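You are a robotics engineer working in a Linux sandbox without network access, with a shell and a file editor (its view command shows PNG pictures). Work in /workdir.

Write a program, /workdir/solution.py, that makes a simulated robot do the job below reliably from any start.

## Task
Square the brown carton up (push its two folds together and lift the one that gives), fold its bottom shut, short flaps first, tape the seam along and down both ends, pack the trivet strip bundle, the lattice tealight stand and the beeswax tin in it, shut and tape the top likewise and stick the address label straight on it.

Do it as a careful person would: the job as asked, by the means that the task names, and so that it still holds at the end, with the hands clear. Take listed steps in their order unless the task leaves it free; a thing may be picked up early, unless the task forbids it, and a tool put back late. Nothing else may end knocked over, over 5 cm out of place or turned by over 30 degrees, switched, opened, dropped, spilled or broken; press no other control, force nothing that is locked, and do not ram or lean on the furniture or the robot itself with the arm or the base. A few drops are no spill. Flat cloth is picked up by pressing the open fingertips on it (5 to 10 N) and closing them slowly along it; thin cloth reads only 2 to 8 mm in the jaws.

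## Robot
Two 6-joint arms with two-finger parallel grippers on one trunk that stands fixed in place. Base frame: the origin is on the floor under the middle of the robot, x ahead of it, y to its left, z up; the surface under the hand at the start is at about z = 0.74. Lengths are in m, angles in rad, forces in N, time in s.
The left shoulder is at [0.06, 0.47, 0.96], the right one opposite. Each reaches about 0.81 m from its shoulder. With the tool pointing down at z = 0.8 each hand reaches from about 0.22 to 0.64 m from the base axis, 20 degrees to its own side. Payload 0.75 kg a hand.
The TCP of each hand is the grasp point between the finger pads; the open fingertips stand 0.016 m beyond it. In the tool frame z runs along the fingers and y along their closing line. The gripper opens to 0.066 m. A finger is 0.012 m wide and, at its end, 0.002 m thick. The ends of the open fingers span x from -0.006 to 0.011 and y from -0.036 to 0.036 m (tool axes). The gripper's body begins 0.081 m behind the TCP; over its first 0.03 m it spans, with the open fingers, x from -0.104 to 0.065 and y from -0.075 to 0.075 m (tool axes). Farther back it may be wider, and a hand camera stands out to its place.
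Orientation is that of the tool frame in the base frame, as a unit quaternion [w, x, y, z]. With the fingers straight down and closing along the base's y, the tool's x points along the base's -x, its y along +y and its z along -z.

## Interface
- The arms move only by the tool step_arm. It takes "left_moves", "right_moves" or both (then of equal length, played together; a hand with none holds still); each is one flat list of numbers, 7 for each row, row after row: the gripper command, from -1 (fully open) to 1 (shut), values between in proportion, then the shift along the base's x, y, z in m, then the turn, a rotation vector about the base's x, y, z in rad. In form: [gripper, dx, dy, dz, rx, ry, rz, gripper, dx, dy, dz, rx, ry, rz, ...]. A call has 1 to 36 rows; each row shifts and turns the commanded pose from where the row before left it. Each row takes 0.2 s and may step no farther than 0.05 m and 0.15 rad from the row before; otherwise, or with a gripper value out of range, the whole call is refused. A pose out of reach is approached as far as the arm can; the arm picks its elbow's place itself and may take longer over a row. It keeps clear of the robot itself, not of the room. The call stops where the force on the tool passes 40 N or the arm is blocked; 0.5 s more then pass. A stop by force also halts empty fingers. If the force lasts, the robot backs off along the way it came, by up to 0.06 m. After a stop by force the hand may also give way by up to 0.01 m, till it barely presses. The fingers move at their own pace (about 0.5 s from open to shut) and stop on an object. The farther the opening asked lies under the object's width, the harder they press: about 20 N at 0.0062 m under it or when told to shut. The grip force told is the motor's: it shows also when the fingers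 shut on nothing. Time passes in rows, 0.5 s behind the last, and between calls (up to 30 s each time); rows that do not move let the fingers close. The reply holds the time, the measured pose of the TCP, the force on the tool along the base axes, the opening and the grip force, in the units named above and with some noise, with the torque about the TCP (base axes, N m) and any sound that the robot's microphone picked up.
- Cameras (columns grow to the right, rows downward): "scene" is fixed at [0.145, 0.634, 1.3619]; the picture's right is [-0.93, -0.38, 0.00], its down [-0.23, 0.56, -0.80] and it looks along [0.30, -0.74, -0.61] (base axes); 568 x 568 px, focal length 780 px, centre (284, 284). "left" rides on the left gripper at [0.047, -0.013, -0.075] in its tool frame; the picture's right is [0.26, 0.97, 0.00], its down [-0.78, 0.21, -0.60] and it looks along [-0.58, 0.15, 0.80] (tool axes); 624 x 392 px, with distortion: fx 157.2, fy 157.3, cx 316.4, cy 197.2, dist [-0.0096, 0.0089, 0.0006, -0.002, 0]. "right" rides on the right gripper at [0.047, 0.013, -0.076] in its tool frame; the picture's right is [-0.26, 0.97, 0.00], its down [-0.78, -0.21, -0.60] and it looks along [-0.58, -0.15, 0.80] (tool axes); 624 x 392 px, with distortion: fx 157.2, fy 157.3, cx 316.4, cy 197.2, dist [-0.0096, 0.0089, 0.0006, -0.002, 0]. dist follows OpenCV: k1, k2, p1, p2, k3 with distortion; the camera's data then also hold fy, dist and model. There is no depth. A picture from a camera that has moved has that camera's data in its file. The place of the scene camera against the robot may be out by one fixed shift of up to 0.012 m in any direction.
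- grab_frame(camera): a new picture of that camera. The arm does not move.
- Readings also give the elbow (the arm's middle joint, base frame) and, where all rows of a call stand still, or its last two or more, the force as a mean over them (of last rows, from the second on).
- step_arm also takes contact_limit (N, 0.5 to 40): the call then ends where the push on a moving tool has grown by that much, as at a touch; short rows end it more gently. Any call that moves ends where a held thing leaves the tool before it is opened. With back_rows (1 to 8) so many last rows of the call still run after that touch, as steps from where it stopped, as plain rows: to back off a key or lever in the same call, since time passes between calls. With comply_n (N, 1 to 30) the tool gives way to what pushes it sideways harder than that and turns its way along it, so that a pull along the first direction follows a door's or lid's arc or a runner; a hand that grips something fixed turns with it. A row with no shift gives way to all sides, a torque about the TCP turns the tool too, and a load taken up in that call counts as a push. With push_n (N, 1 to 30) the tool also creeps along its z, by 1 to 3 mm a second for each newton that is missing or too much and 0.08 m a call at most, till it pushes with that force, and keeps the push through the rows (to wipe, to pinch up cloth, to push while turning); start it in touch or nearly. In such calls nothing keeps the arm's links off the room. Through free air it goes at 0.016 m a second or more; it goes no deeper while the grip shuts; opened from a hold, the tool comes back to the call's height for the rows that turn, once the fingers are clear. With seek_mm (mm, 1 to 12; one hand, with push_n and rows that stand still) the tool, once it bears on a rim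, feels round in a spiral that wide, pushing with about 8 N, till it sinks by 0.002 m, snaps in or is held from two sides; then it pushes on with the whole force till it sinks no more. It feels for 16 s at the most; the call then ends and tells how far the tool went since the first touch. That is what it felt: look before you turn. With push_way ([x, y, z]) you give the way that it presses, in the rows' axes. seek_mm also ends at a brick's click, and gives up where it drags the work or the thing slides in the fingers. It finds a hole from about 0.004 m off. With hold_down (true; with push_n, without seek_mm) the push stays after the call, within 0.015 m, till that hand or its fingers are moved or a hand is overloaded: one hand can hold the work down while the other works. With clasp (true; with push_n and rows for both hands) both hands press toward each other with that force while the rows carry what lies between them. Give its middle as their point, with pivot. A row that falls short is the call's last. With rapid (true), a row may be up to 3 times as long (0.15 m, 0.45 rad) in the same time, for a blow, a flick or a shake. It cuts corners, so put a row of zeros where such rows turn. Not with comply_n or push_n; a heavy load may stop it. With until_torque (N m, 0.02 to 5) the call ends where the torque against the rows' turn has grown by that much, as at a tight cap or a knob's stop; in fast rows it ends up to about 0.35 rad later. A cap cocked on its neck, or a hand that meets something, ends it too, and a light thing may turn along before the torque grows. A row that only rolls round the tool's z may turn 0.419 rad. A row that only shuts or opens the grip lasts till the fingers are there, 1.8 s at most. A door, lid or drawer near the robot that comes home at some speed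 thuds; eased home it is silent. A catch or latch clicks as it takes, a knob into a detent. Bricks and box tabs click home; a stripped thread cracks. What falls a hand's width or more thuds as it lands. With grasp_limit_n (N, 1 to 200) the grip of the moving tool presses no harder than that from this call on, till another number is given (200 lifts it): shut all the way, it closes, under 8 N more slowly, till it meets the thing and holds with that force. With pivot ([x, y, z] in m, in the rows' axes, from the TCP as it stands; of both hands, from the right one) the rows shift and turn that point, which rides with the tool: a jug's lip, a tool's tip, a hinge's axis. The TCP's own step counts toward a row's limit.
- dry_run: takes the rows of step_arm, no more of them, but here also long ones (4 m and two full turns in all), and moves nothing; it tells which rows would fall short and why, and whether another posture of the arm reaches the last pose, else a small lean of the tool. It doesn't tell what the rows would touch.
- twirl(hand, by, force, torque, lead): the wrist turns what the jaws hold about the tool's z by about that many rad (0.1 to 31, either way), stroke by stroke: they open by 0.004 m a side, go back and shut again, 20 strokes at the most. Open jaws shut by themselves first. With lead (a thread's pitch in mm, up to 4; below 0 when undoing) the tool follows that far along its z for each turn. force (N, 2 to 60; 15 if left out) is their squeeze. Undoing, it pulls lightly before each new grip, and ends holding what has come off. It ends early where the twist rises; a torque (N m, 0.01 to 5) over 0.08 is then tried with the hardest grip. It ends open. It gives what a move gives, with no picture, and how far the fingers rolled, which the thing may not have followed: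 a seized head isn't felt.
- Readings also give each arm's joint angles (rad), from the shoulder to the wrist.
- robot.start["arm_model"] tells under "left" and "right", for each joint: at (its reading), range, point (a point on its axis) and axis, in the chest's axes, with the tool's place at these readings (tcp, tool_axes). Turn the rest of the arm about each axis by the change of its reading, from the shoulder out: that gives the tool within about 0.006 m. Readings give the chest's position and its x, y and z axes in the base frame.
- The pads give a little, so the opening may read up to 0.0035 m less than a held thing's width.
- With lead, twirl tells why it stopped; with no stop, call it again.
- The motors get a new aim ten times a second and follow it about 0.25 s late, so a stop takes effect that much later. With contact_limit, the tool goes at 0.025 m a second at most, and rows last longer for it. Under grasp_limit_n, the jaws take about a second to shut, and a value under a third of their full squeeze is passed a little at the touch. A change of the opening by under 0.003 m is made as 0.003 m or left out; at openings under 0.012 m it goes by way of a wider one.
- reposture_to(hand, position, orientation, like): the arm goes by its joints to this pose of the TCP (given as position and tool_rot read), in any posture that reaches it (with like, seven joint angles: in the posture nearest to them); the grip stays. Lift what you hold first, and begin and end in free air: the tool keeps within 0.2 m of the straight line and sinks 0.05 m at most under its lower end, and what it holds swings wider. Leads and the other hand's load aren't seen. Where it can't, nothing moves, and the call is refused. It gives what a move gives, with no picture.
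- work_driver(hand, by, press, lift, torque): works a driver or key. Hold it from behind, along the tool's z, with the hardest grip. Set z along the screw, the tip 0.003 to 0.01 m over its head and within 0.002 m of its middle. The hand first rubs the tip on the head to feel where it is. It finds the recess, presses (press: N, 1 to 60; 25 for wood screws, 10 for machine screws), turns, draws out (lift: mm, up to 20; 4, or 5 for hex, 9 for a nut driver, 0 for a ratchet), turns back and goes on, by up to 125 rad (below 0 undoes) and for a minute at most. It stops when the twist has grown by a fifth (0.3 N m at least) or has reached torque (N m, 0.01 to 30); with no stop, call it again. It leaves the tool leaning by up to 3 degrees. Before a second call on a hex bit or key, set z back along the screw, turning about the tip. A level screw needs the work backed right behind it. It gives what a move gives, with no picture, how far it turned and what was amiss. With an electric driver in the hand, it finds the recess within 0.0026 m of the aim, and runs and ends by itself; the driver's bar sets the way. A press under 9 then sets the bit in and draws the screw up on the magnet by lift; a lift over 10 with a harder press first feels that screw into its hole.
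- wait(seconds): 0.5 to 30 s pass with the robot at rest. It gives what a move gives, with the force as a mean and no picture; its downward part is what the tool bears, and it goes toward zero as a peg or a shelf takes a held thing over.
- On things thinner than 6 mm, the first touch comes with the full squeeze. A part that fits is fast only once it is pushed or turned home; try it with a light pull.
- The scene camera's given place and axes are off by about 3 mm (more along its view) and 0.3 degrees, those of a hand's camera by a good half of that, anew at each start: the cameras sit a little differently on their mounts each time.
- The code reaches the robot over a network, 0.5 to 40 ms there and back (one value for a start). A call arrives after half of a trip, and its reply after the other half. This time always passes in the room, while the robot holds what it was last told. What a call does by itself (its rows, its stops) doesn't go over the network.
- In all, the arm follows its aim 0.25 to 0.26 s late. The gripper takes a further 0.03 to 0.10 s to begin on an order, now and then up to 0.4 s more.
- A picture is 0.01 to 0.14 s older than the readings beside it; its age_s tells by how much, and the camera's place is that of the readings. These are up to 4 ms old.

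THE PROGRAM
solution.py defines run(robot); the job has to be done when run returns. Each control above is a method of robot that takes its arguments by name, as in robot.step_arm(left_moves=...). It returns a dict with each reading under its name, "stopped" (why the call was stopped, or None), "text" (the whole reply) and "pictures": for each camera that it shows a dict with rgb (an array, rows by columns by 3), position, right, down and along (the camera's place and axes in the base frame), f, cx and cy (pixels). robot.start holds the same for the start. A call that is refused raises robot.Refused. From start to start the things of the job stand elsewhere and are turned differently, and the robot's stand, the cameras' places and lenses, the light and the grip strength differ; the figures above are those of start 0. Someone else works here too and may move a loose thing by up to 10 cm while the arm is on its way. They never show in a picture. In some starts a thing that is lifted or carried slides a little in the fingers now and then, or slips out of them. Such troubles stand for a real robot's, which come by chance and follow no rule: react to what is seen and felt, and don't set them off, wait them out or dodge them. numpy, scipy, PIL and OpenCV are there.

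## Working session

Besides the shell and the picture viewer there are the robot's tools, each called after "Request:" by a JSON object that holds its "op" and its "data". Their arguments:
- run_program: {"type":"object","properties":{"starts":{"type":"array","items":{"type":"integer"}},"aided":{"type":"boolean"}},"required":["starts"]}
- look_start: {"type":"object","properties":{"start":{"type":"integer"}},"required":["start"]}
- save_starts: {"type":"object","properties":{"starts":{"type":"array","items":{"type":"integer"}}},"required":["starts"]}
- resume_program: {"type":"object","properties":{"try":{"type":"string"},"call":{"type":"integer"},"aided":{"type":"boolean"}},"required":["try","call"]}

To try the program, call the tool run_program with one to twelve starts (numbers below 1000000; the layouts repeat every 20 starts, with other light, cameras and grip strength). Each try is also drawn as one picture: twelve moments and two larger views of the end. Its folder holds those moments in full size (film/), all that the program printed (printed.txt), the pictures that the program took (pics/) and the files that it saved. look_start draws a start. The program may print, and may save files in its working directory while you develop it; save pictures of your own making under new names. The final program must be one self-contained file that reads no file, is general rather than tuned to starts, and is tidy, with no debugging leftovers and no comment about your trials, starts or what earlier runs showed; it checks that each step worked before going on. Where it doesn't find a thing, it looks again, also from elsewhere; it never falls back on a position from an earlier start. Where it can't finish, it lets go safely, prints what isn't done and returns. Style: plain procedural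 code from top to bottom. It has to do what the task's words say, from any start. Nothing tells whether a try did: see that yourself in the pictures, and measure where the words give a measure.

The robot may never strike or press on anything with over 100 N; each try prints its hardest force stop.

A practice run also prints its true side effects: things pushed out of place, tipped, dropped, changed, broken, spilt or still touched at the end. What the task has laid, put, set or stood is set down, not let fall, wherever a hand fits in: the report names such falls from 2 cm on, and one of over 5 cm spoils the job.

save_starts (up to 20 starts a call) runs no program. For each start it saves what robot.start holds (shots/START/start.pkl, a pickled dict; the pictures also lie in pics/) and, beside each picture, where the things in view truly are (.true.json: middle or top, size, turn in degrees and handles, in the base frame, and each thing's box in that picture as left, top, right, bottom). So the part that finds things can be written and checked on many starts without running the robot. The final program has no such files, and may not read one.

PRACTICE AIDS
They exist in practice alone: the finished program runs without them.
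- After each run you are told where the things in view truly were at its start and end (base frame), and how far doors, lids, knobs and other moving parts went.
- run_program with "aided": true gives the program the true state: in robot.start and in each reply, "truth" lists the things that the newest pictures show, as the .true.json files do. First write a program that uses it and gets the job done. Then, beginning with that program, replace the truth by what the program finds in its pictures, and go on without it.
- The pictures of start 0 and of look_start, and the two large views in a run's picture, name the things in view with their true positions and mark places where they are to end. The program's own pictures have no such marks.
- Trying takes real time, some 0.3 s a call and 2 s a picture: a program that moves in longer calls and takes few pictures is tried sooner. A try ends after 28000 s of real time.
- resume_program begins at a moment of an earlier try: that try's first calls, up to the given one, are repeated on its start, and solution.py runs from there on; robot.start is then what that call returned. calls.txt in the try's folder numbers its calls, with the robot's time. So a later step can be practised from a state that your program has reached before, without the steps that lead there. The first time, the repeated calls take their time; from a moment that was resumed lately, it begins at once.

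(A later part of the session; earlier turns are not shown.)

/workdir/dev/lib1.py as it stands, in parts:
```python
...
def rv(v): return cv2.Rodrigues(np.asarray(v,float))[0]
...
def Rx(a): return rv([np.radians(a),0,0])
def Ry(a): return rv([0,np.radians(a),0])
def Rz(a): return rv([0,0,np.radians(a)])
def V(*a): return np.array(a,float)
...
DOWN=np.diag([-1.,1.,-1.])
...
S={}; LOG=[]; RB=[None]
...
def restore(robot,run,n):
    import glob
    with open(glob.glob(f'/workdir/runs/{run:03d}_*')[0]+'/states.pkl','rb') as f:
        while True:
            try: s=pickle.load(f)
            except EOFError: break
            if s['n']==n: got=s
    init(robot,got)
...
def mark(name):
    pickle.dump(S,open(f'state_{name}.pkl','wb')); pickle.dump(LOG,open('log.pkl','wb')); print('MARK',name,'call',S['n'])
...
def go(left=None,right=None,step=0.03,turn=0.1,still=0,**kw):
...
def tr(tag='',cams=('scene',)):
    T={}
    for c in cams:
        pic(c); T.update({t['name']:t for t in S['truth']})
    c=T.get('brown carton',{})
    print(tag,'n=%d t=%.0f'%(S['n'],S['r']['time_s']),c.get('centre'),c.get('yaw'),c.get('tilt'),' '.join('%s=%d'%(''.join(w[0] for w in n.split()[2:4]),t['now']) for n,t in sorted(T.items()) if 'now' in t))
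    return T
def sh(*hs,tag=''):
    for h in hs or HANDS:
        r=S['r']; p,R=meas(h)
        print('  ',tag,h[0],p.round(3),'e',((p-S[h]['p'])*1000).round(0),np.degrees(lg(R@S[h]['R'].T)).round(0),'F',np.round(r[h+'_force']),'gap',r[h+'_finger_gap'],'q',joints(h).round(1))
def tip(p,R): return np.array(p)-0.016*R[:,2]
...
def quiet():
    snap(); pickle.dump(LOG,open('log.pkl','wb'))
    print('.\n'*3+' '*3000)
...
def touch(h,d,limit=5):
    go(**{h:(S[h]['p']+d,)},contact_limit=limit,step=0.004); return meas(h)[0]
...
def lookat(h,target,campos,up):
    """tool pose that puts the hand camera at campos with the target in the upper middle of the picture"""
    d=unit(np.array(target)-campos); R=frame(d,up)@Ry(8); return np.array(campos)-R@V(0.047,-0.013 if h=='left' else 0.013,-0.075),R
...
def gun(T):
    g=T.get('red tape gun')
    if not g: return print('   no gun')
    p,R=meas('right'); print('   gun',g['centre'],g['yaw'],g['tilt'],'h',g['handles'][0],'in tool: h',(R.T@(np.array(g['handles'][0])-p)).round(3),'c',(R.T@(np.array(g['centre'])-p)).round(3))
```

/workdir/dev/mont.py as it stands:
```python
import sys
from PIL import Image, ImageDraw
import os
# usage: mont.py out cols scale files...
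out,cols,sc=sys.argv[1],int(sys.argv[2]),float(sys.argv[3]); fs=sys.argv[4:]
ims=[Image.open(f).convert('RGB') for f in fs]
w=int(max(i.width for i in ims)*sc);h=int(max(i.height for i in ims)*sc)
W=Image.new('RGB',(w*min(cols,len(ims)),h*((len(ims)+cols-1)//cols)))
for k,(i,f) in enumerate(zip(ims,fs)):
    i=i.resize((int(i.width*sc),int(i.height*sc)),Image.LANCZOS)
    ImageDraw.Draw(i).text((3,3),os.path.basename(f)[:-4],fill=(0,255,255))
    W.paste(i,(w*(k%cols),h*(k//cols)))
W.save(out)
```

Request:
{"op": "run_program", "data": {"starts": [0], "aided": true}}

```text
start 0: the program ran to its end; ended at 22 s after 18 calls; force stops 0; side effects: order gun is still touched; picture: runs/015_start0/film.png
truly, at the start (base frame, m): brown carton middle [0.432, -0.167, 0.742], turned -102.0 degrees; trivet strip bundle middle [0.407, 0.17, 0.749], turned 53.0 degrees; brown carton inside top [0.389, -0.158, 0.813], turned -102.0 degrees; lattice tealight stand middle [0.354, 0.036, 0.76], turned -85.0 degrees; beeswax tin middle [0.269, 0.103, 0.75], turned -73.0 degrees; address label middle [0.556, 0.117, 0.815], turned -61.0 degrees; brown carton left wall middle [0.439, -0.132, 0.748], turned to 2.0 degrees (shut 90.0, open 0.0); brown carton front bottom flap middle [0.348, -0.149, 0.742], turned to 0.0 degrees (shut 90.0, open 0.0); brown carton left bottom flap middle [0.359, -0.116, 0.748], turned to 0.0 degrees (shut 90.0, open 0.0); brown carton back wall middle [0.404, -0.304, 0.751], turned to 178.0 degrees (shut 90.0, open 0.0); brown carton back bottom flap middle [0.319, -0.286, 0.751], turned to 0.0 degrees (shut 90.0, open 0.0); brown carton left top flap middle [0.52, -0.149, 0.748], turned to 0.0 degrees (shut 90.0, open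 0.0); brown carton front top flap middle [0.517, -0.184, 0.742], turned to 0.0 degrees (shut 90.0, open 0.0); brown carton back top flap middle [0.488, -0.321, 0.751], turned to 0.0 degrees (shut 90.0, open 0.0); leaflet middle [0.658, -0.192, 0.873], turned -97.0 degrees; red tape gun middle [0.449, -0.543, 0.769], turned 7.0 degrees
truly, at the end (base frame, m): brown carton middle [0.432, -0.167, 0.742], turned -102.0 degrees; trivet strip bundle middle [0.407, 0.17, 0.749], turned 53.0 degrees; brown carton inside top [0.389, -0.158, 0.813], turned -102.0 degrees; lattice tealight stand middle [0.354, 0.036, 0.76], turned -85.0 degrees; beeswax tin middle [0.269, 0.103, 0.75], turned -73.0 degrees; address label middle [0.556, 0.117, 0.815], turned -61.0 degrees; red tape gun middle [0.401, -0.183, 0.946], turned 169.0 degrees; brown carton left bottom flap middle [0.359, -0.116, 0.748], turned to 0.0 degrees (shut 90.0, open 0.0); brown carton left wall middle [0.439, -0.132, 0.748], turned to 2.0 degrees (shut 90.0, open 0.0); brown carton back wall middle [0.404, -0.304, 0.751], turned to 178.0 degrees (shut 90.0, open 0.0); brown carton front bottom flap middle [0.348, -0.149, 0.742], turned to 0.0 degrees (shut 90.0, open 0.0); leaflet middle [0.658, -0.192, 0.873], turned -97.0 degrees; brown carton left top flap middle [0.52, -0.149, 0.748], turned to 0.0 degrees (shut 90.0, open 0.0); brown carton front top flap middle [0.517, -0.184, 0.742], turned to 0.0 degrees (shut 90.0, open 0.0); label feeder middle [0.579, 0.129, 0.777], turned -61.0 degrees; brown carton back bottom flap middle [0.319, -0.286, 0.751], turned to 0.0 degrees (shut 90.0, open 0.0)
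truly, parts that move: brown carton left wall turns from 90 (shut) to 0 (open) degrees: 2 at the start, 2 to 2 on the way, 2 at the end; brown carton front bottom flap turns from 90 (shut) to 0 (open) degrees: 0 at the start, 0 to 0 on the way, 0 at the end; brown carton left bottom flap turns from 90 (shut) to 0 (open) degrees: 0 at the start, 0 to 0 on the way, 0 at the end; brown carton back wall turns from 90 (shut) to 0 (open) degrees: 178 at the start, 178 to 178 on the way, 178 at the end; brown carton back bottom flap turns from 90 (shut) to 0 (open) degrees: 0 at the start, 0 to 0 on the way, 0 at the end; brown carton left top flap turns from 90 (shut) to 0 (open) degrees: 0 at the start, 0 to 0 on the way, 0 at the end; brown carton front top flap turns from 90 (shut) to 0 (open) degrees: 0 at the start, 0 to 0 on the way, 0 at the end; brown carton back top flap turns from 90 (shut) to 0 (open) degrees: 0 at the start, 0 to 0 on the way, 0 at the end
```

```bash
cd /workdir; dev/p 260; d=$(ls -d runs/* | tail -1); python3 dev/mont.py /tmp/a.png 3 0.9 $(ls $d/pics/*.png | tail -3)
```

```text
/workdir/runs/015_start0
    r [ 0.348 -0.572  0.766] e [-1.  4.  5.] [ 1. -0.  1.] F [ 0.  0. -2.] gap 0.0499 q [-0.5  0.3  2.5  1.2  0.2 -1.7]
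    r [ 0.347 -0.572  0.766] e [-2.  4.  4.] [1. 0. 1.] F [-1.  1. -1.] gap 0.022 q [-0.5  0.3  2.5  1.1  0.2 -1.7]
20.0
    r [ 0.374 -0.569  0.914] e [-6.  3. -5.] [2. 1. 0.] F [ 0. -0. -7.] gap 0.022 q [-0.4 -0.1  2.3  0.3  0.8 -0.7]
lift n=8 t=11 [0.432, -0.167, 0.742] -102.0 0 bb=0 bt=0 bw=178 ft=0 rt=0 rw=2
   gun [0.461, -0.539, 0.853] 8.0 37 h [0.389, -0.567, 0.909] in tool: h [-0.013  0.     0.009] c [-0.066  0.017  0.087]
    r [ 0.448 -0.572  1.065] e [-2. -0. -4.] [1. 1. 0.] F [-8.  1. -8.] gap 0.0217 q [-0.3  0.   1.5  0.1  1.5 -0.4]
lift n=11 t=14 [0.432, -0.167, 0.742] -102.0 0 bb=0 bt=0 bw=178 rw=2
   gun [0.46, -0.548, 0.954] 61.0 88 h [0.46, -0.569, 1.047] in tool: h [-0.01   0.001  0.02 ] c [0.003 0.02  0.113]
    r [ 0.401 -0.472  1.065] e [ 1.  0. -4.] [1. 2. 0.] F [ 6. -1. -2.] gap 0.0217 q [-0.1 -0.4  2.   0.1  1.  -0.2]
lift n=14 t=17 [0.432, -0.167, 0.742] -102.0 0 bb=0 bt=0 bw=178 ft=0
   gun [0.431, -0.447, 0.957] 18.0 80 h [0.418, -0.469, 1.048] in tool: h [-0.007  0.     0.023] c [0.023 0.019 0.111]
    r [ 0.421 -0.202  1.056] e [ 1. -3. -4.] [-1.  0. -0.] F [-8. -7. -9.] gap 0.0217 q [ 0.6  0.3  1.1 -0.   1.7  0.8]
lift n=18 t=22 [0.432, -0.167, 0.742] -102.0 0 bb=0 bw=178 fb=0 ft=0 lb=0 lt=0 lw=2
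   gun [0.401, -0.183, 0.946] 169.0 109 h [0.427, -0.206, 1.034] in tool: h [-0.007 -0.002  0.022] c [0.023 0.016 0.11 ]
MARK up call 18
```

View /tmp/a.png

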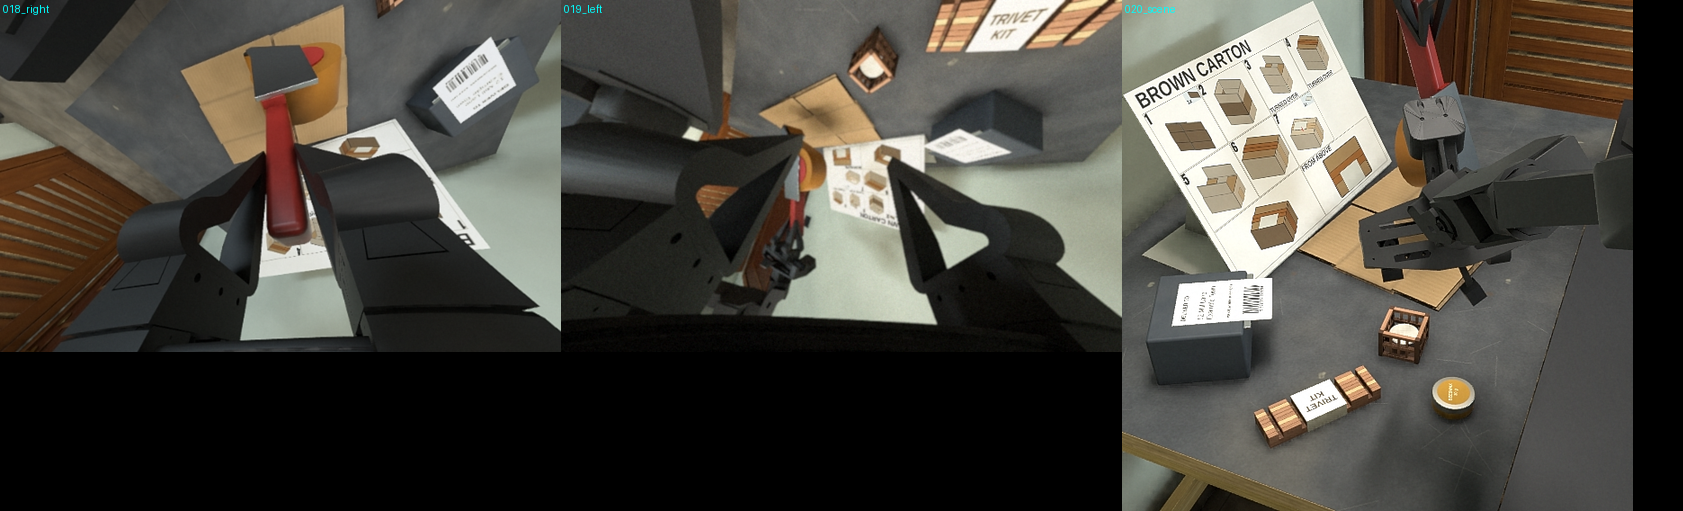

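```bash
cd /workdir; cat > solution.py <<'E'
import sys; sys.path.insert(0,'/workdir/dev')
from lib1 import *
def run(robot):
    restore(robot,15,18); Z=V(0,0,1)
    Y=Rz(-12); u=Y@V(0,-1,0); C=V(0.432,-0.167,0.752)
    R=Y@Ry(-17)@DOWN; rol=V(0.07,-0.0335,0.244)
    RL=Rz(-50)@Ry(-45)@DOWN; PL=C-0.07*u+Y@V(-0.07,0,0)
    N=C+0.04*u+0.012*Z
    go(right=(N+0.03*Z-R@rol,R),left=(tip(PL+0.03*Z,RL),RL,1),step=0.015,still=2)
    go(left=(tip(PL-0.025*Z,RL),),step=0.01); sh('left')
    gun(tr('above',('left','scene')))
    touch('right',-0.045*Z,5); sh('right'); print(S['r']['text'][-150:]); gun(tr('touch',('left','scene')))
    mark('touch')
    for i in range(3):
        go(right=(S['right']['p']+0.04*u,),step=0.008); sh('right'); gun(tr('roll',('left','scene')))
    mark('rolled')
    go(right=(S['right']['p']+0.05*Z,),step=0.008); sh('right'); gun(tr('lift',('left','scene')))
    quiet()
E
```

```text
(no output)
```

Request:
{"op": "resume_program", "data": {"try": "015_start0", "call": 18, "aided": true}}

```text
start 0: the program ran to its end; ended at 38 s after 19 calls; force stops 0; side effects: order carton left bottom is still touched; order gun is still touched; picture: runs/016_start0/film.png
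truly, at the start (base frame, m): brown carton middle [0.432, -0.167, 0.742], turned -102.0 degrees; trivet strip bundle middle [0.407, 0.17, 0.749], turned 53.0 degrees; brown carton inside top [0.389, -0.158, 0.813], turned -102.0 degrees; lattice tealight stand middle [0.354, 0.036, 0.76], turned -85.0 degrees; beeswax tin middle [0.269, 0.103, 0.75], turned -73.0 degrees; address label middle [0.556, 0.117, 0.815], turned -61.0 degrees; brown carton left wall middle [0.439, -0.132, 0.748], turned to 2.0 degrees (shut 90.0, open 0.0); brown carton front bottom flap middle [0.348, -0.149, 0.742], turned to 0.0 degrees (shut 90.0, open 0.0); brown carton left bottom flap middle [0.359, -0.116, 0.748], turned to 0.0 degrees (shut 90.0, open 0.0); brown carton back wall middle [0.404, -0.304, 0.751], turned to 178.0 degrees (shut 90.0, open 0.0); brown carton back bottom flap middle [0.319, -0.286, 0.751], turned to 0.0 degrees (shut 90.0, open 0.0); brown carton left top flap middle [0.52, -0.149, 0.748], turned to 0.0 degrees (shut 90.0, open 0.0); brown carton front top flap middle [0.517, -0.184, 0.742], turned to 0.0 degrees (shut 90.0, open 0.0); brown carton back top flap middle [0.488, -0.321, 0.751], turned to 0.0 degrees (shut 90.0, open 0.0); leaflet middle [0.658, -0.192, 0.873], turned -97.0 degrees; red tape gun middle [0.449, -0.543, 0.769], turned 7.0 degrees
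truly, at the end (base frame, m): brown carton middle [0.443, -0.18, 0.742], turned -100.0 degrees; trivet strip bundle middle [0.407, 0.17, 0.749], turned 53.0 degrees; brown carton inside top [0.399, -0.172, 0.813], turned -100.0 degrees; lattice tealight stand middle [0.354, 0.036, 0.76], turned -85.0 degrees; beeswax tin middle [0.269, 0.103, 0.75], turned -73.0 degrees; address label middle [0.556, 0.117, 0.815], turned -61.0 degrees; brown carton left bottom flap middle [0.368, -0.131, 0.748], turned to 0.4 degrees (shut 90.0, open 0.0); brown carton left wall middle [0.449, -0.145, 0.748], turned to 2.0 degrees (shut 90.0, open 0.0); brown carton front bottom flap middle [0.358, -0.164, 0.742], turned to -0.0 degrees (shut 90.0, open 0.0); red tape gun middle [0.408, -0.277, 0.944], turned -166.0 degrees; brown carton left top flap middle [0.53, -0.16, 0.748], turned to 0.0 degrees (shut 90.0, open 0.0); brown carton front top flap middle [0.528, -0.195, 0.742], turned to 0.2 degrees (shut 90.0, open 0.0); brown carton back bottom flap middle [0.333, -0.302, 0.751], turned to 0.0 degrees (shut 90.0, open 0.0); brown carton back wall middle [0.418, -0.317, 0.751], turned to 178.0 degrees (shut 90.0, open 0.0); brown carton right bottom flap middle [0.331, -0.337, 0.744], turned to -0.0 degrees (shut 90.0, open 0.0); label feeder middle [0.579, 0.129, 0.777], turned -61.0 degrees
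truly, parts that move: brown carton left wall turns from 90 (shut) to 0 (open) degrees: 2 at the start, 2 to 2 on the way, 2 at the end; brown carton front bottom flap turns from 90 (shut) to 0 (open) degrees: 0 at the start, 0 to 0 on the way, -0 at the end; brown carton left bottom flap turns from 90 (shut) to 0 (open) degrees: 0 at the start, 0 to 0.4 on the way, 0.4 at the end; brown carton back wall turns from 90 (shut) to 0 (open) degrees: 178 at the start, 178 to 178 on the way, 178 at the end; brown carton back bottom flap turns from 90 (shut) to 0 (open) degrees: 0 at the start, 0 to 0 on the way, 0 at the end; brown carton left top flap turns from 90 (shut) to 0 (open) degrees: 0 at the start, 0 to 0 on the way, 0 at the end; brown carton front top flap turns from 90 (shut) to 0 (open) degrees: 0 at the start, 0 to 0.2 on the way, 0.2 at the end; brown carton back top flap turns from 90 (shut) to 0 (open) degrees: 0 at the start, 0 to 0 on the way, 0 at the end
```

```bash
cd /workdir; dev/p 260; d=$(ls -d runs/* | tail -1); python3 dev/mont.py /tmp/a.png 3 0.9 $(ls $d/pics/*scene.png | tail -5 | sed -n '1p;4p;5p') $(ls $d/pics/*left.png | tail -5 | sed -n '1p;4p;5p')
```

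```text
/workdir/runs/016_start0
    l [ 0.375 -0.08   0.766] e [ 4. -5. 27.] [-3. -1. -1.] F [-3.  7. 20.] gap 0.0 q [-1.1  0.9  1.4  1.5  0.1 -1.7]
above n=22 t=28 [0.443, -0.18, 0.742] -100.0 0 bb=0 bw=178 fb=0 ft=0 lb=0 lt=0 lw=2 rb=0
   gun [0.439, -0.162, 0.92] -166.0 93 h [0.441, -0.177, 1.014] in tool: h [-0.007 -0.002  0.023] c [0.024 0.015 0.111]
   STOP 23 row 8 (right hand): the force on the tool changed by as much as was asked; the 
    r [ 0.428 -0.173  1.019] e [ 2. -0.  0.] [-1.  0.  0.] F [3. 3. 3.] gap 0.0217 q [ 0.8  0.3  1.4 -0.3  1.4  1. ]
row 8 (right hand): the force on the tool changed by as much as was asked; the commanded pose now lies on the row's line, as far along as the tool got
touch n=25 t=31 [0.443, -0.18, 0.742] -100.0 0 bb=0 bw=178 fb=0 ft=0 lb=0 lt=0 lw=2 rb=0
   gun [0.44, -0.162, 0.905] -168.0 93 h [0.441, -0.178, 0.999] in tool: h [-0.007 -0.002  0.023] c [0.024 0.014 0.111]
MARK touch call 25
    r [ 0.419 -0.207  1.019] e [1. 5. 0.] [-1. -0.  0.] F [5. 7. 4.] gap 0.0217 q [ 0.7  0.2  1.5 -0.3  1.3  1. ]
roll n=28 t=32 [0.443, -0.18, 0.742] -100.0 0 bb=0 bw=178 fb=0 ft=0 lb=0 lt=0 lw=2 rb=0
   gun [0.431, -0.196, 0.905] -167.0 92 h [0.431, -0.212, 0.999] in tool: h [-0.006 -0.003  0.023] c [0.025 0.014 0.112]
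    r [ 0.41  -0.246  1.019] e [0. 4. 0.] [-0. -0.  0.] F [6. 6. 3.] gap 0.0217 q [ 0.7  0.1  1.7 -0.2  1.2  0.9]
roll n=31 t=34 [0.443, -0.18, 0.742] -100.0 0 bb=0 bw=178 fb=0 ft=0 lb=0 lt=0 lw=2 rb=0
   gun [0.422, -0.235, 0.905] -171.0 92 h [0.423, -0.251, 0.999] in tool: h [-0.007 -0.002  0.023] c [0.025 0.015 0.112]
    r [ 0.402 -0.285  1.019] e [0. 5. 0.] [-0.  0.  0.] F [6. 5. 1.] gap 0.0217 q [ 0.6 -0.   1.8 -0.2  1.2  0.9]
roll n=34 t=36 [0.443, -0.18, 0.742] -100.0 0 bb=0 bw=178 fb=0 ft=0 lb=0 lt=0 lw=2 rb=0
   gun [0.413, -0.273, 0.905] -173.0 92 h [0.414, -0.29, 0.999] in tool: h [-0.006 -0.002  0.023] c [0.025 0.015 0.111]
MARK rolled call 34
    r [ 0.4   -0.288  1.058] e [ -2.   2. -11.] [-1.  2.  0.] F [  0.   1. -10.] gap 0.0217 q [ 0.6 -0.   1.6 -0.2  1.4  0.8]
lift n=37 t=38 [0.443, -0.18, 0.742] -100.0 0 bb=0 bw=178 fb=0 ft=0 lb=0 lt=0 lw=2 rb=0
   gun [0.408, -0.277, 0.944] -166.0 94 h [0.411, -0.292, 1.038] in tool: h [-0.006 -0.002  0.023] c [0.025 0.015 0.111]
```

View /tmp/a.png

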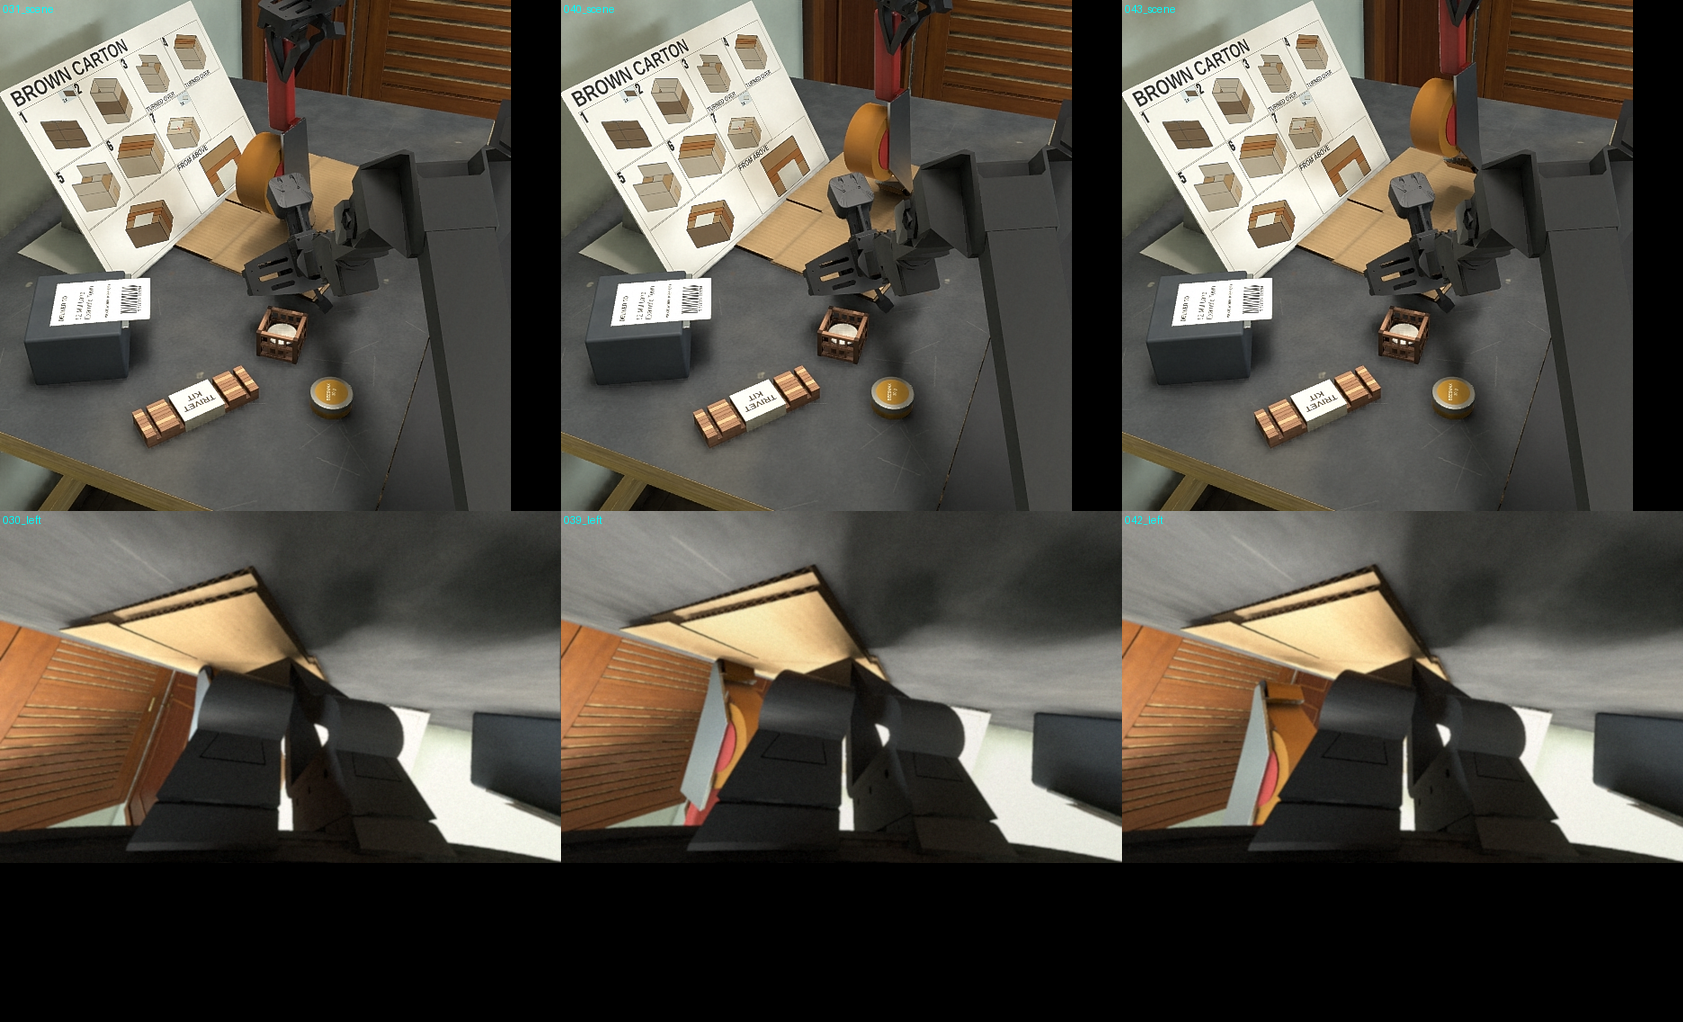

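```bash
cd /workdir; cat > solution.py <<'E'
import sys; sys.path.insert(0,'/workdir/dev')
from lib1 import *
def run(robot):
    restore(robot,16,25); Z=V(0,0,1)
    Y=Rz(-12); u=Y@V(0,-1,0); C=V(0.432,-0.167,0.752)
    R=S['right']['R']; rol=V(0.07,-0.0335,0.244)
    def st(tag):
        sh('right'); gun(tr(tag,('left','scene')))
    go(left=(S['left']['p']+0.08*Z,None,-1))
    pp,RR=lookat('left',V(0.42,-0.24,0.76),V(0.30,-0.06,0.87),-Z); print(pp,RR[:,2]); go(left=(pp,RR))
    go(right=(S['right']['p']-0.012*Z,),step=0.003,still=3); print(S['r']['text'][-100:]); st('press')
    go(right=(S['right']['p']+0.05*u,),step=0.008); st('roll')
    go(right=(S['right']['p']+0.05*Z,),step=0.008); st('lift')
    mark('a')
    N=S['right']['p']+R@rol; R=rv(np.radians(30)*(Y@V(1,0,0)))@R
    go(right=(N-R@rol-0.03*u,R),step=0.015); st('lean')
    touch('right',-0.06*Z,5); go(right=(S['right']['p']-0.008*Z,),step=0.003,still=3); st('press')
    go(right=(S['right']['p']+0.05*u,),step=0.008); st('roll')
    go(right=(S['right']['p']+0.05*Z,),step=0.008); st('lift')
    quiet()
E
```

```text
(no output)
```

Request:
{"op": "resume_program", "data": {"try": "016_start0", "call": 25, "aided": true}}

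```text
start 0: the program ran to its end; ended at 50 s after 24 calls; force stops 0; side effects: order gun is still touched; picture: runs/017_start0/film.png
truly, at the start (base frame, m): brown carton middle [0.432, -0.167, 0.742], turned -102.0 degrees; trivet strip bundle middle [0.407, 0.17, 0.749], turned 53.0 degrees; brown carton inside top [0.389, -0.158, 0.813], turned -102.0 degrees; lattice tealight stand middle [0.354, 0.036, 0.76], turned -85.0 degrees; beeswax tin middle [0.269, 0.103, 0.75], turned -73.0 degrees; address label middle [0.556, 0.117, 0.815], turned -61.0 degrees; brown carton left wall middle [0.439, -0.132, 0.748], turned to 2.0 degrees (shut 90.0, open 0.0); brown carton front bottom flap middle [0.348, -0.149, 0.742], turned to 0.0 degrees (shut 90.0, open 0.0); brown carton left bottom flap middle [0.359, -0.116, 0.748], turned to 0.0 degrees (shut 90.0, open 0.0); brown carton back wall middle [0.404, -0.304, 0.751], turned to 178.0 degrees (shut 90.0, open 0.0); brown carton back bottom flap middle [0.319, -0.286, 0.751], turned to 0.0 degrees (shut 90.0, open 0.0); brown carton left top flap middle [0.52, -0.149, 0.748], turned to 0.0 degrees (shut 90.0, open 0.0); brown carton front top flap middle [0.517, -0.184, 0.742], turned to 0.0 degrees (shut 90.0, open 0.0); brown carton back top flap middle [0.488, -0.321, 0.751], turned to 0.0 degrees (shut 90.0, open 0.0); leaflet middle [0.658, -0.192, 0.873], turned -97.0 degrees; red tape gun middle [0.449, -0.543, 0.769], turned 7.0 degrees
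truly, at the end (base frame, m): brown carton middle [0.442, -0.18, 0.742], turned -100.0 degrees; trivet strip bundle middle [0.407, 0.17, 0.749], turned 53.0 degrees; brown carton inside top [0.398, -0.173, 0.813], turned -100.0 degrees; lattice tealight stand middle [0.354, 0.036, 0.76], turned -85.0 degrees; beeswax tin middle [0.269, 0.103, 0.75], turned -73.0 degrees; address label middle [0.556, 0.117, 0.815], turned -61.0 degrees; red tape gun middle [0.408, -0.303, 0.941], turned 79.0 degrees; brown carton left bottom flap middle [0.367, -0.132, 0.748], turned to 0.4 degrees (shut 90.0, open 0.0); brown carton front bottom flap middle [0.357, -0.166, 0.742], turned to 0.0 degrees (shut 90.0, open 0.0); brown carton left wall middle [0.448, -0.146, 0.748], turned to 2.0 degrees (shut 90.0, open 0.0); brown carton left top flap middle [0.529, -0.16, 0.748], turned to 0.0 degrees (shut 90.0, open 0.0); brown carton front top flap middle [0.527, -0.195, 0.742], turned to 0.2 degrees (shut 90.0, open 0.0); brown carton back bottom flap middle [0.333, -0.303, 0.751], turned to 0.0 degrees (shut 90.0, open 0.0); brown carton back wall middle [0.418, -0.318, 0.751], turned to 178.0 degrees (shut 90.0, open 0.0); brown carton back top flap middle [0.504, -0.333, 0.751], turned to 0.0 degrees (shut 90.0, open 0.0); leaflet middle [0.662, -0.194, 0.873], turned -98.0 degrees
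truly, parts that move: brown carton left wall turns from 90 (shut) to 0 (open) degrees: 2 at the start, 2 to 2 on the way, 2 at the end; brown carton front bottom flap turns from 90 (shut) to 0 (open) degrees: 0 at the start, 0 to 0 on the way, 0 at the end; brown carton left bottom flap turns from 90 (shut) to 0 (open) degrees: 0 at the start, 0 to 0.4 on the way, 0.4 at the end; brown carton back wall turns from 90 (shut) to 0 (open) degrees: 178 at the start, 178 to 178 on the way, 178 at the end; brown carton back bottom flap turns from 90 (shut) to 0 (open) degrees: 0 at the start, 0 to 0 on the way, 0 at the end; brown carton left top flap turns from 90 (shut) to 0 (open) degrees: 0 at the start, 0 to 0 on the way, 0 at the end; brown carton front top flap turns from 90 (shut) to 0 (open) degrees: 0 at the start, 0 to 0.2 on the way, 0.2 at the end; brown carton back top flap turns from 90 (shut) to 0 (open) degrees: 0 at the start, 0 to 0 on the way, 0 at the end
```

```bash
cd /workdir; dev/p 260; d=$(ls -d runs/* | tail -1); python3 dev/mont.py /tmp/a.png 3 0.9 $(ls $d/pics/*left.png | tail -7 | sed -n '1,3p;5,7p')
```

```text
/workdir/runs/017_start0
[ 0.3599 -0.1263  0.8656] [ 0.4546 -0.682  -0.5729]
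.0001, 0.0002, 0.9601]
chest axes: [[1.0, 0.0, 0.0001], [0.0, 1.0, -0.0001], [-0.0001, 0.0001, 1.0]]
    r [ 0.428 -0.172  1.012] e [2. 1. 5.] [-1. -1.  1.] F [5. 6. 9.] gap 0.0229 q [ 0.8  0.3  1.4 -0.3  1.3  1. ]
press n=30 t=35 [0.442, -0.18, 0.742] -100.0 0 bb=0 bt=0 bw=178 fb=0 ft=0 lb=0 lt=0 lw=2
   gun [0.442, -0.172, 0.899] -104.0 90 h [0.44, -0.178, 0.994] in tool: h [-0.007 -0.004  0.021] c [0.021 0.003 0.112]
    r [ 0.417 -0.217  1.012] e [1. 5. 6.] [-0. -1.  1.] F [6. 7. 6.] gap 0.0229 q [ 0.7  0.1  1.6 -0.3  1.2  1. ]
roll n=33 t=37 [0.442, -0.18, 0.742] -100.0 0 bb=0 bt=0 bw=178 fb=0 ft=0 lb=0 lt=0 lw=2
   gun [0.431, -0.216, 0.899] -102.0 90 h [0.429, -0.223, 0.994] in tool: h [-0.007 -0.004  0.022] c [0.022 0.004 0.112]
    r [ 0.414 -0.221  1.046] e [ -2.   0. -11.] [-1.  1.  0.] F [-4. -2. -8.] gap 0.0217 q [ 0.7  0.1  1.5 -0.2  1.4  1. ]
lift n=36 t=39 [0.442, -0.18, 0.742] -100.0 0 bb=0 bt=0 bw=178 fb=0 ft=0 lb=0 lt=0 lw=2
   gun [0.428, -0.213, 0.933] -122.0 91 h [0.426, -0.226, 1.027] in tool: h [-0.007 -0.002  0.022] c [0.02  0.014 0.112]
MARK a call 36
    r [ 0.395 -0.321  1.034] e [ 0. -0. -5.] [-1.  1.  0.] F [ 8.  3. -2.] gap 0.0217 q [ 0.3 -0.3  2.   0.4  0.9  0.4]
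lean n=39 t=41 [0.442, -0.18, 0.742] -100.0 0 bb=0 bt=0 bw=178 fb=0 ft=0 lb=0 lt=0 lw=2
   gun [0.421, -0.256, 0.944] 79.0 91 h [0.41, -0.314, 1.018] in tool: h [-0.008  0.001  0.022] c [0.02  0.017 0.111]
   STOP 40 row 13 (right hand): the force on the tool changed by as much as was asked; the
    r [ 0.395 -0.32   0.998] e [0. 1. 8.] [ 1. -1. -0.] F [0. 0. 5.] gap 0.0217 q [ 0.3 -0.3  2.2  0.5  0.7  0.3]
press n=43 t=46 [0.442, -0.18, 0.742] -100.0 0 bb=0 bt=0 bw=178 fb=0 ft=0 lb=0 lt=0 lw=2
   gun [0.427, -0.253, 0.912] 74.0 89 h [0.411, -0.313, 0.983] in tool: h [-0.008  0.001  0.022] c [0.018 0.018 0.111]
    r [ 0.386 -0.366  0.996] e [1. 3. 5.] [ 1. -0. -0.] F [6. 3. 3.] gap 0.0217 q [ 0.1 -0.3  2.2  0.6  0.8  0.1]
roll n=46 t=48 [0.442, -0.18, 0.742] -100.0 0 bb=0 bt=0 bw=178 fb=0 ft=0 lb=0 lt=0 lw=2
   gun [0.418, -0.297, 0.911] 75.0 90 h [0.402, -0.359, 0.981] in tool: h [-0.008  0.001  0.021] c [0.017 0.02  0.111]
    r [ 0.381 -0.369  1.03 ] e [ -4.   0. -10.] [-0.  2.  0.] F [ 1.  1. -9.] gap 0.0217 q [ 0.1 -0.3  2.1  0.5  1.   0.2]
lift n=49 t=50 [0.442, -0.18, 0.742] -100.0 0 bb=0 bt=0 bw=178 fb=0 ft=0 lb=0 lt=0 lw=2
   gun [0.408, -0.303, 0.941] 79.0 91 h [0.396, -0.362, 1.014] in tool: h [-0.008  0.001  0.022] c [0.018 0.018 0.111]
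```

View /tmp/a.png

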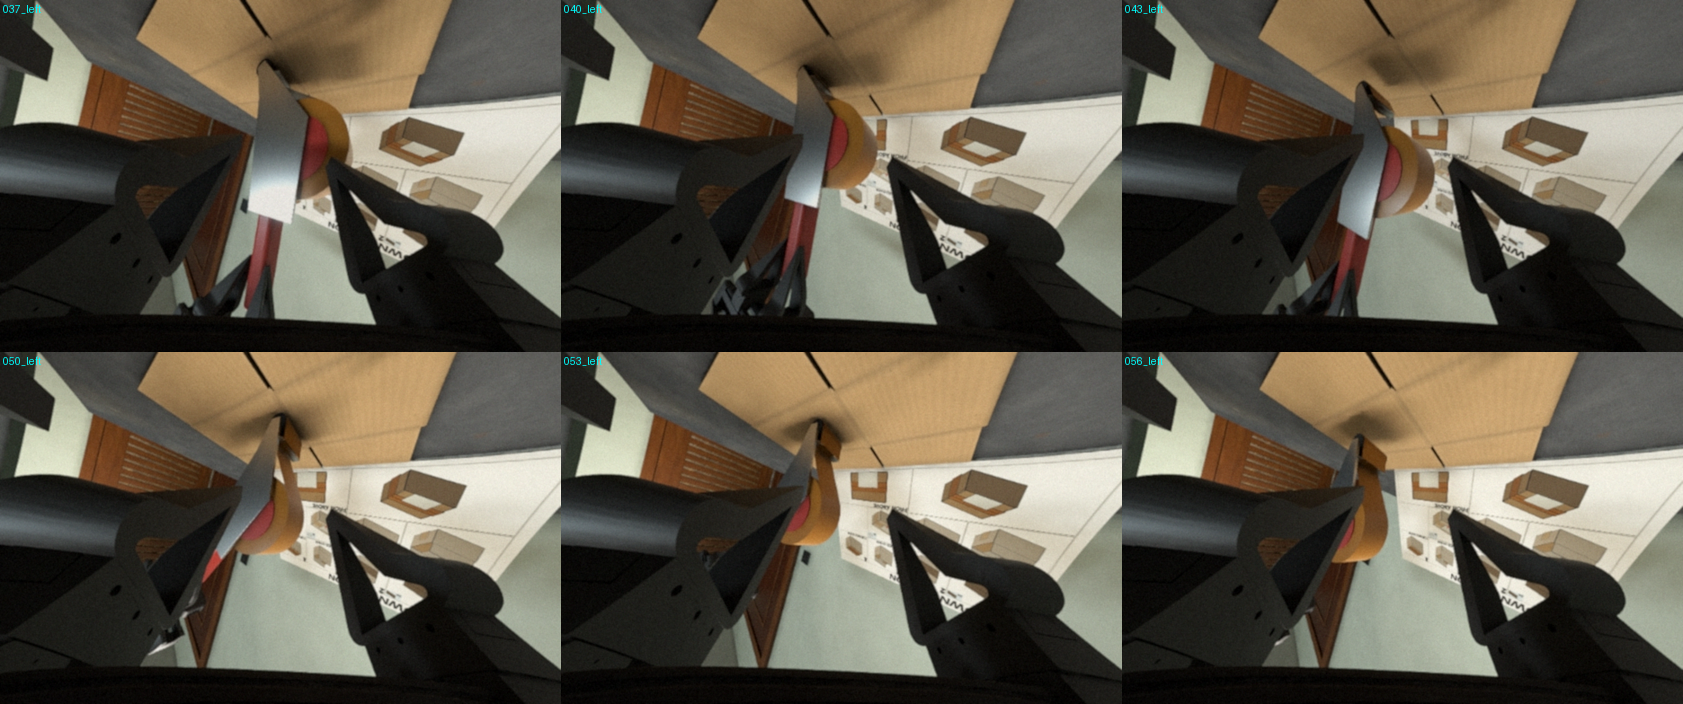

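```bash
cd /workdir
cat > solution.py <<'E'
import sys; sys.path.insert(0,'/workdir/dev')
from lib1 import *
def run(robot):
    restore(robot,17,49); Z=V(0,0,1)
    rol=V(0.055,-0.0335,0.247)
    def st(tag):
        sh('right'); gun(tr(tag,('left',)))
    def test(N,yaw,lean,d,depth=0.012):
        Y=Rz(yaw); u=Y@V(0,-1,0); R=Y@Rx(lean)@Ry(-15)@DOWN; N=V(*N,0.764)
        go(right=(N+0.04*Z-R@rol,R),step=0.02)
        touch('right',-0.06*Z,5); go(right=(S['right']['p']-depth*Z,),step=0.003,still=3); sh('right')
        go(right=(S['right']['p']+d*u,),step=0.008)
        go(right=(S['right']['p']+0.05*Z,),step=0.008); st('lift')
    test((0.44,-0.33),-10,20,-0.06,0.02)
    test((0.44,-0.25),-10,-25,0.05,0.005)
    test((0.305,-0.25),-10,20,0.07)
    go(left=(S['left']['p']+V(-0.04,0.1,0.04),))
    test((0.41,-0.14),80,20,0.06)
    quiet()
E
```

```text
(no output)
```

Request:
{"op": "resume_program", "data": {"try": "017_start0", "call": 49, "aided": true}}

```text
start 0: the program ran to its end; ended at 94 s after 25 calls; force stops 0; side effects: order gun is still touched; picture: runs/018_start0/film.png
truly, at the start (base frame, m): brown carton middle [0.432, -0.167, 0.742], turned -102.0 degrees; trivet strip bundle middle [0.407, 0.17, 0.749], turned 53.0 degrees; brown carton inside top [0.389, -0.158, 0.813], turned -102.0 degrees; lattice tealight stand middle [0.354, 0.036, 0.76], turned -85.0 degrees; beeswax tin middle [0.269, 0.103, 0.75], turned -73.0 degrees; address label middle [0.556, 0.117, 0.815], turned -61.0 degrees; brown carton left wall middle [0.439, -0.132, 0.748], turned to 2.0 degrees (shut 90.0, open 0.0); brown carton front bottom flap middle [0.348, -0.149, 0.742], turned to 0.0 degrees (shut 90.0, open 0.0); brown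 carton left bottom flap middle [0.359, -0.116, 0.748], turned to 0.0 degrees (shut 90.0, open 0.0); brown carton back wall middle [0.404, -0.304, 0.751], turned to 178.0 degrees (shut 90.0, open 0.0); brown carton back bottom flap middle [0.319, -0.286, 0.751], turned to 0.0 degrees (shut 90.0, open 0.0); brown carton left top flap middle [0.52, -0.149, 0.748], turned to 0.0 degrees (shut 90.0, open 0.0); brown carton front top flap middle [0.517, -0.184, 0.742], turned to 0.0 degrees (shut 90.0, open 0.0); brown carton back top flap middle [0.488, -0.321, 0.751], turned to 0.0 degrees (shut 90.0, open 0.0); leaflet middle [0.658, -0.192, 0.873], turned -97.0 degrees; red tape gun middle [0.449, -0.543, 0.769], turned 7.0 degrees
truly, at the end (base frame, m): brown carton middle [0.442, -0.18, 0.742], turned -100.0 degrees; trivet strip bundle middle [0.407, 0.17, 0.749], turned 53.0 degrees; brown carton inside top [0.398, -0.173, 0.814], turned -100.0 degrees; lattice tealight stand middle [0.354, 0.036, 0.76], turned -85.0 degrees; beeswax tin middle [0.269, 0.103, 0.75], turned -73.0 degrees; address label middle [0.556, 0.117, 0.815], turned -61.0 degrees; red tape gun middle [0.437, -0.154, 0.944], turned 164.0 degrees; brown carton left bottom flap middle [0.367, -0.132, 0.748], turned to 0.4 degrees (shut 90.0, open 0.0); brown carton front bottom flap middle [0.357, -0.166, 0.742], turned to 0.0 degrees (shut 90.0, open 0.0); brown carton left wall middle [0.448, -0.146, 0.748], turned to 2.0 degrees (shut 90.0, open 0.0); leaflet middle [0.663, -0.194, 0.873], turned -98.0 degrees; brown carton left top flap middle [0.529, -0.16, 0.748], turned to 0.0 degrees (shut 90.0, open 0.0); brown carton front top flap middle [0.527, -0.195, 0.742], turned to -0.0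 degrees (shut 90.0, open 0.0); brown carton back top flap middle [0.504, -0.333, 0.751], turned to 0.0 degrees (shut 90.0, open 0.0); brown carton back bottom flap middle [0.333, -0.303, 0.75], turned to 0.5 degrees (shut 90.0, open 0.0); brown carton back wall middle [0.418, -0.318, 0.751], turned to 178.0 degrees (shut 90.0, open 0.0)
truly, parts that move: brown carton left wall turns from 90 (shut) to 0 (open) degrees: 2 at the start, 2 to 2 on the way, 2 at the end; brown carton front bottom flap turns from 90 (shut) to 0 (open) degrees: 0 at the start, 0 to 0 on the way, 0 at the end; brown carton left bottom flap turns from 90 (shut) to 0 (open) degrees: 0 at the start, 0 to 0.4 on the way, 0.4 at the end; brown carton back wall turns from 90 (shut) to 0 (open) degrees: 178 at the start, 178 to 178 on the way, 178 at the end; brown carton back bottom flap turns from 90 (shut) to 0 (open) degrees: 0 at the start, 0 to 0.7 on the way, 0.5 at the end; brown carton left top flap turns from 90 (shut) to 0 (open) degrees: 0 at the start, 0 to 0 on the way, 0 at the end; brown carton front top flap turns from 90 (shut) to 0 (open) degrees: 0 at the start, -0.1 to 0.2 on the way, -0 at the end; brown carton back top flap turns from 90 (shut) to 0 (open) degrees: 0 at the start, 0 to 0 on the way, 0 at the end
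```

```bash
cd /workdir; dev/p 200; d=$(ls -d runs/* | tail -1); python3 dev/mont.py /tmp/a.png 2 1.0 $(ls $d/pics/*left.png | tail -4 )
```

```text
/workdir/runs/018_start0
   STOP 51 row 13 (right hand): the force on the tool changed by as much as was asked; the
    r [ 0.425 -0.382  1.01 ] e [ 6. -0. 18.] [ 1. -2. -1.] F [ 2. -0. 14.] gap 0.0217 q [ 0.1 -0.2  2.   0.3  0.9  0.2]
    r [ 0.428 -0.326  1.029] e [ -3.  -3. -13.] [-1.  2. -0.] F [ 0. -0. -8.] gap 0.0217 q [ 0.3 -0.1  1.8  0.2  1.   0.4]
lift n=55 t=61 [0.442, -0.18, 0.742] -100.0 0 bb=0 bt=0 bw=178 fb=0 ft=0 lb=0 lt=0 lw=2
   gun [0.45, -0.276, 0.929] 81.0 91 h [0.441, -0.323, 1.011] in tool: h [-0.008 -0.     0.021] c [0.013 0.018 0.112]
   SHORT 56 right hand o an: row 11 (row 11: the arm is stretched; short by 0.01 m and 0.035 rad)
   STOP 57 row 3 (right hand): the force on the tool changed by as much as was asked; the 
    r [ 0.455 -0.122  0.988] e [  2.  -9. -14.] [1. 1. 1.] F [13. 14. -1.] gap 0.0217 q [ 0.9  0.9  0.5 -0.5  2.   0.8]
    r [ 0.442 -0.168  1.049] e [-3. -6. -4.] [2. 0. 1.] F [-10. -12. -10.] gap 0.0217 q [ 0.8  0.6  0.8 -0.5  1.9  0.8]
lift n=61 t=70 [0.442, -0.18, 0.742] -100.0 0 bb=0 bt=0 bw=178 fb=0 ft=0 lb=0 lt=0 lw=2
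   gun [0.451, -0.2, 0.939] -98.0 90 h [0.454, -0.179, 1.031] in tool: h [-0.008 -0.001  0.022] c [0.015 0.016 0.112]
   STOP 63 row 15 (right hand): the force on the tool changed by as much as was asked; the
    r [ 0.286 -0.308  1.008] e [ 1. -6. 16.] [ 3. -2. -0.] F [-0.  2. 10.] gap 0.0217 q [ 0.5 -0.6  2.3  0.1  0.9  0.7]
    r [ 0.268 -0.381  1.039] e [ -5. -10.  -3.] [2. 1. 0.] F [ 0.  0. -9.] gap 0.0217 q [ 0.2 -0.7  2.3  0.3  1.2  0.3]
lift n=67 t=83 [0.442, -0.18, 0.742] -100.0 0 bb=0 bt=0 bw=178 fb=0 ft=0 lb=0 lt=0 lw=2
   gun [0.292, -0.326, 0.943] 77.0 89 h [0.281, -0.376, 1.023] in tool: h [-0.008  0.001  0.02 ] c [0.013 0.019 0.111]
   STOP 70 row 3 (right hand): the force on the tool changed by as much as was asked; the 
    r [ 0.469 -0.172  1.029] e [  7. -12.  -5.] [-1.  4. -1.] F [13.  7.  0.] gap 0.0217 q [ 0.5  0.7  0.7  0.5  1.9 -0.7]
   SHORT 72 right hand o an: row 5 (row 5: the arm is stretched; short by 0.007 m and 0.0 rad)
   SHORT 73 right hand o an: row 1 (row 1: the arm is stretched; short by 0.004 m and 0.0 rad)
    r [ 0.494 -0.179  1.038] e [-28.  -8. -46.] [-1.  3. -1.] F [-5. -2. -4.] gap 0.0217 q [ 0.4  0.9  0.2  0.5  2.1 -0.7]
lift n=74 t=94 [0.442, -0.18, 0.742] -100.0 0 bb=0 bt=0 bw=178 fb=0 ft=0 lb=0 lt=0 lw=2
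   gun [0.437, -0.154, 0.944] 164.0 88 h [0.488, -0.168, 1.022] in tool: h [-0.005  0.001  0.019] c [0.014 0.019 0.11 ]
```

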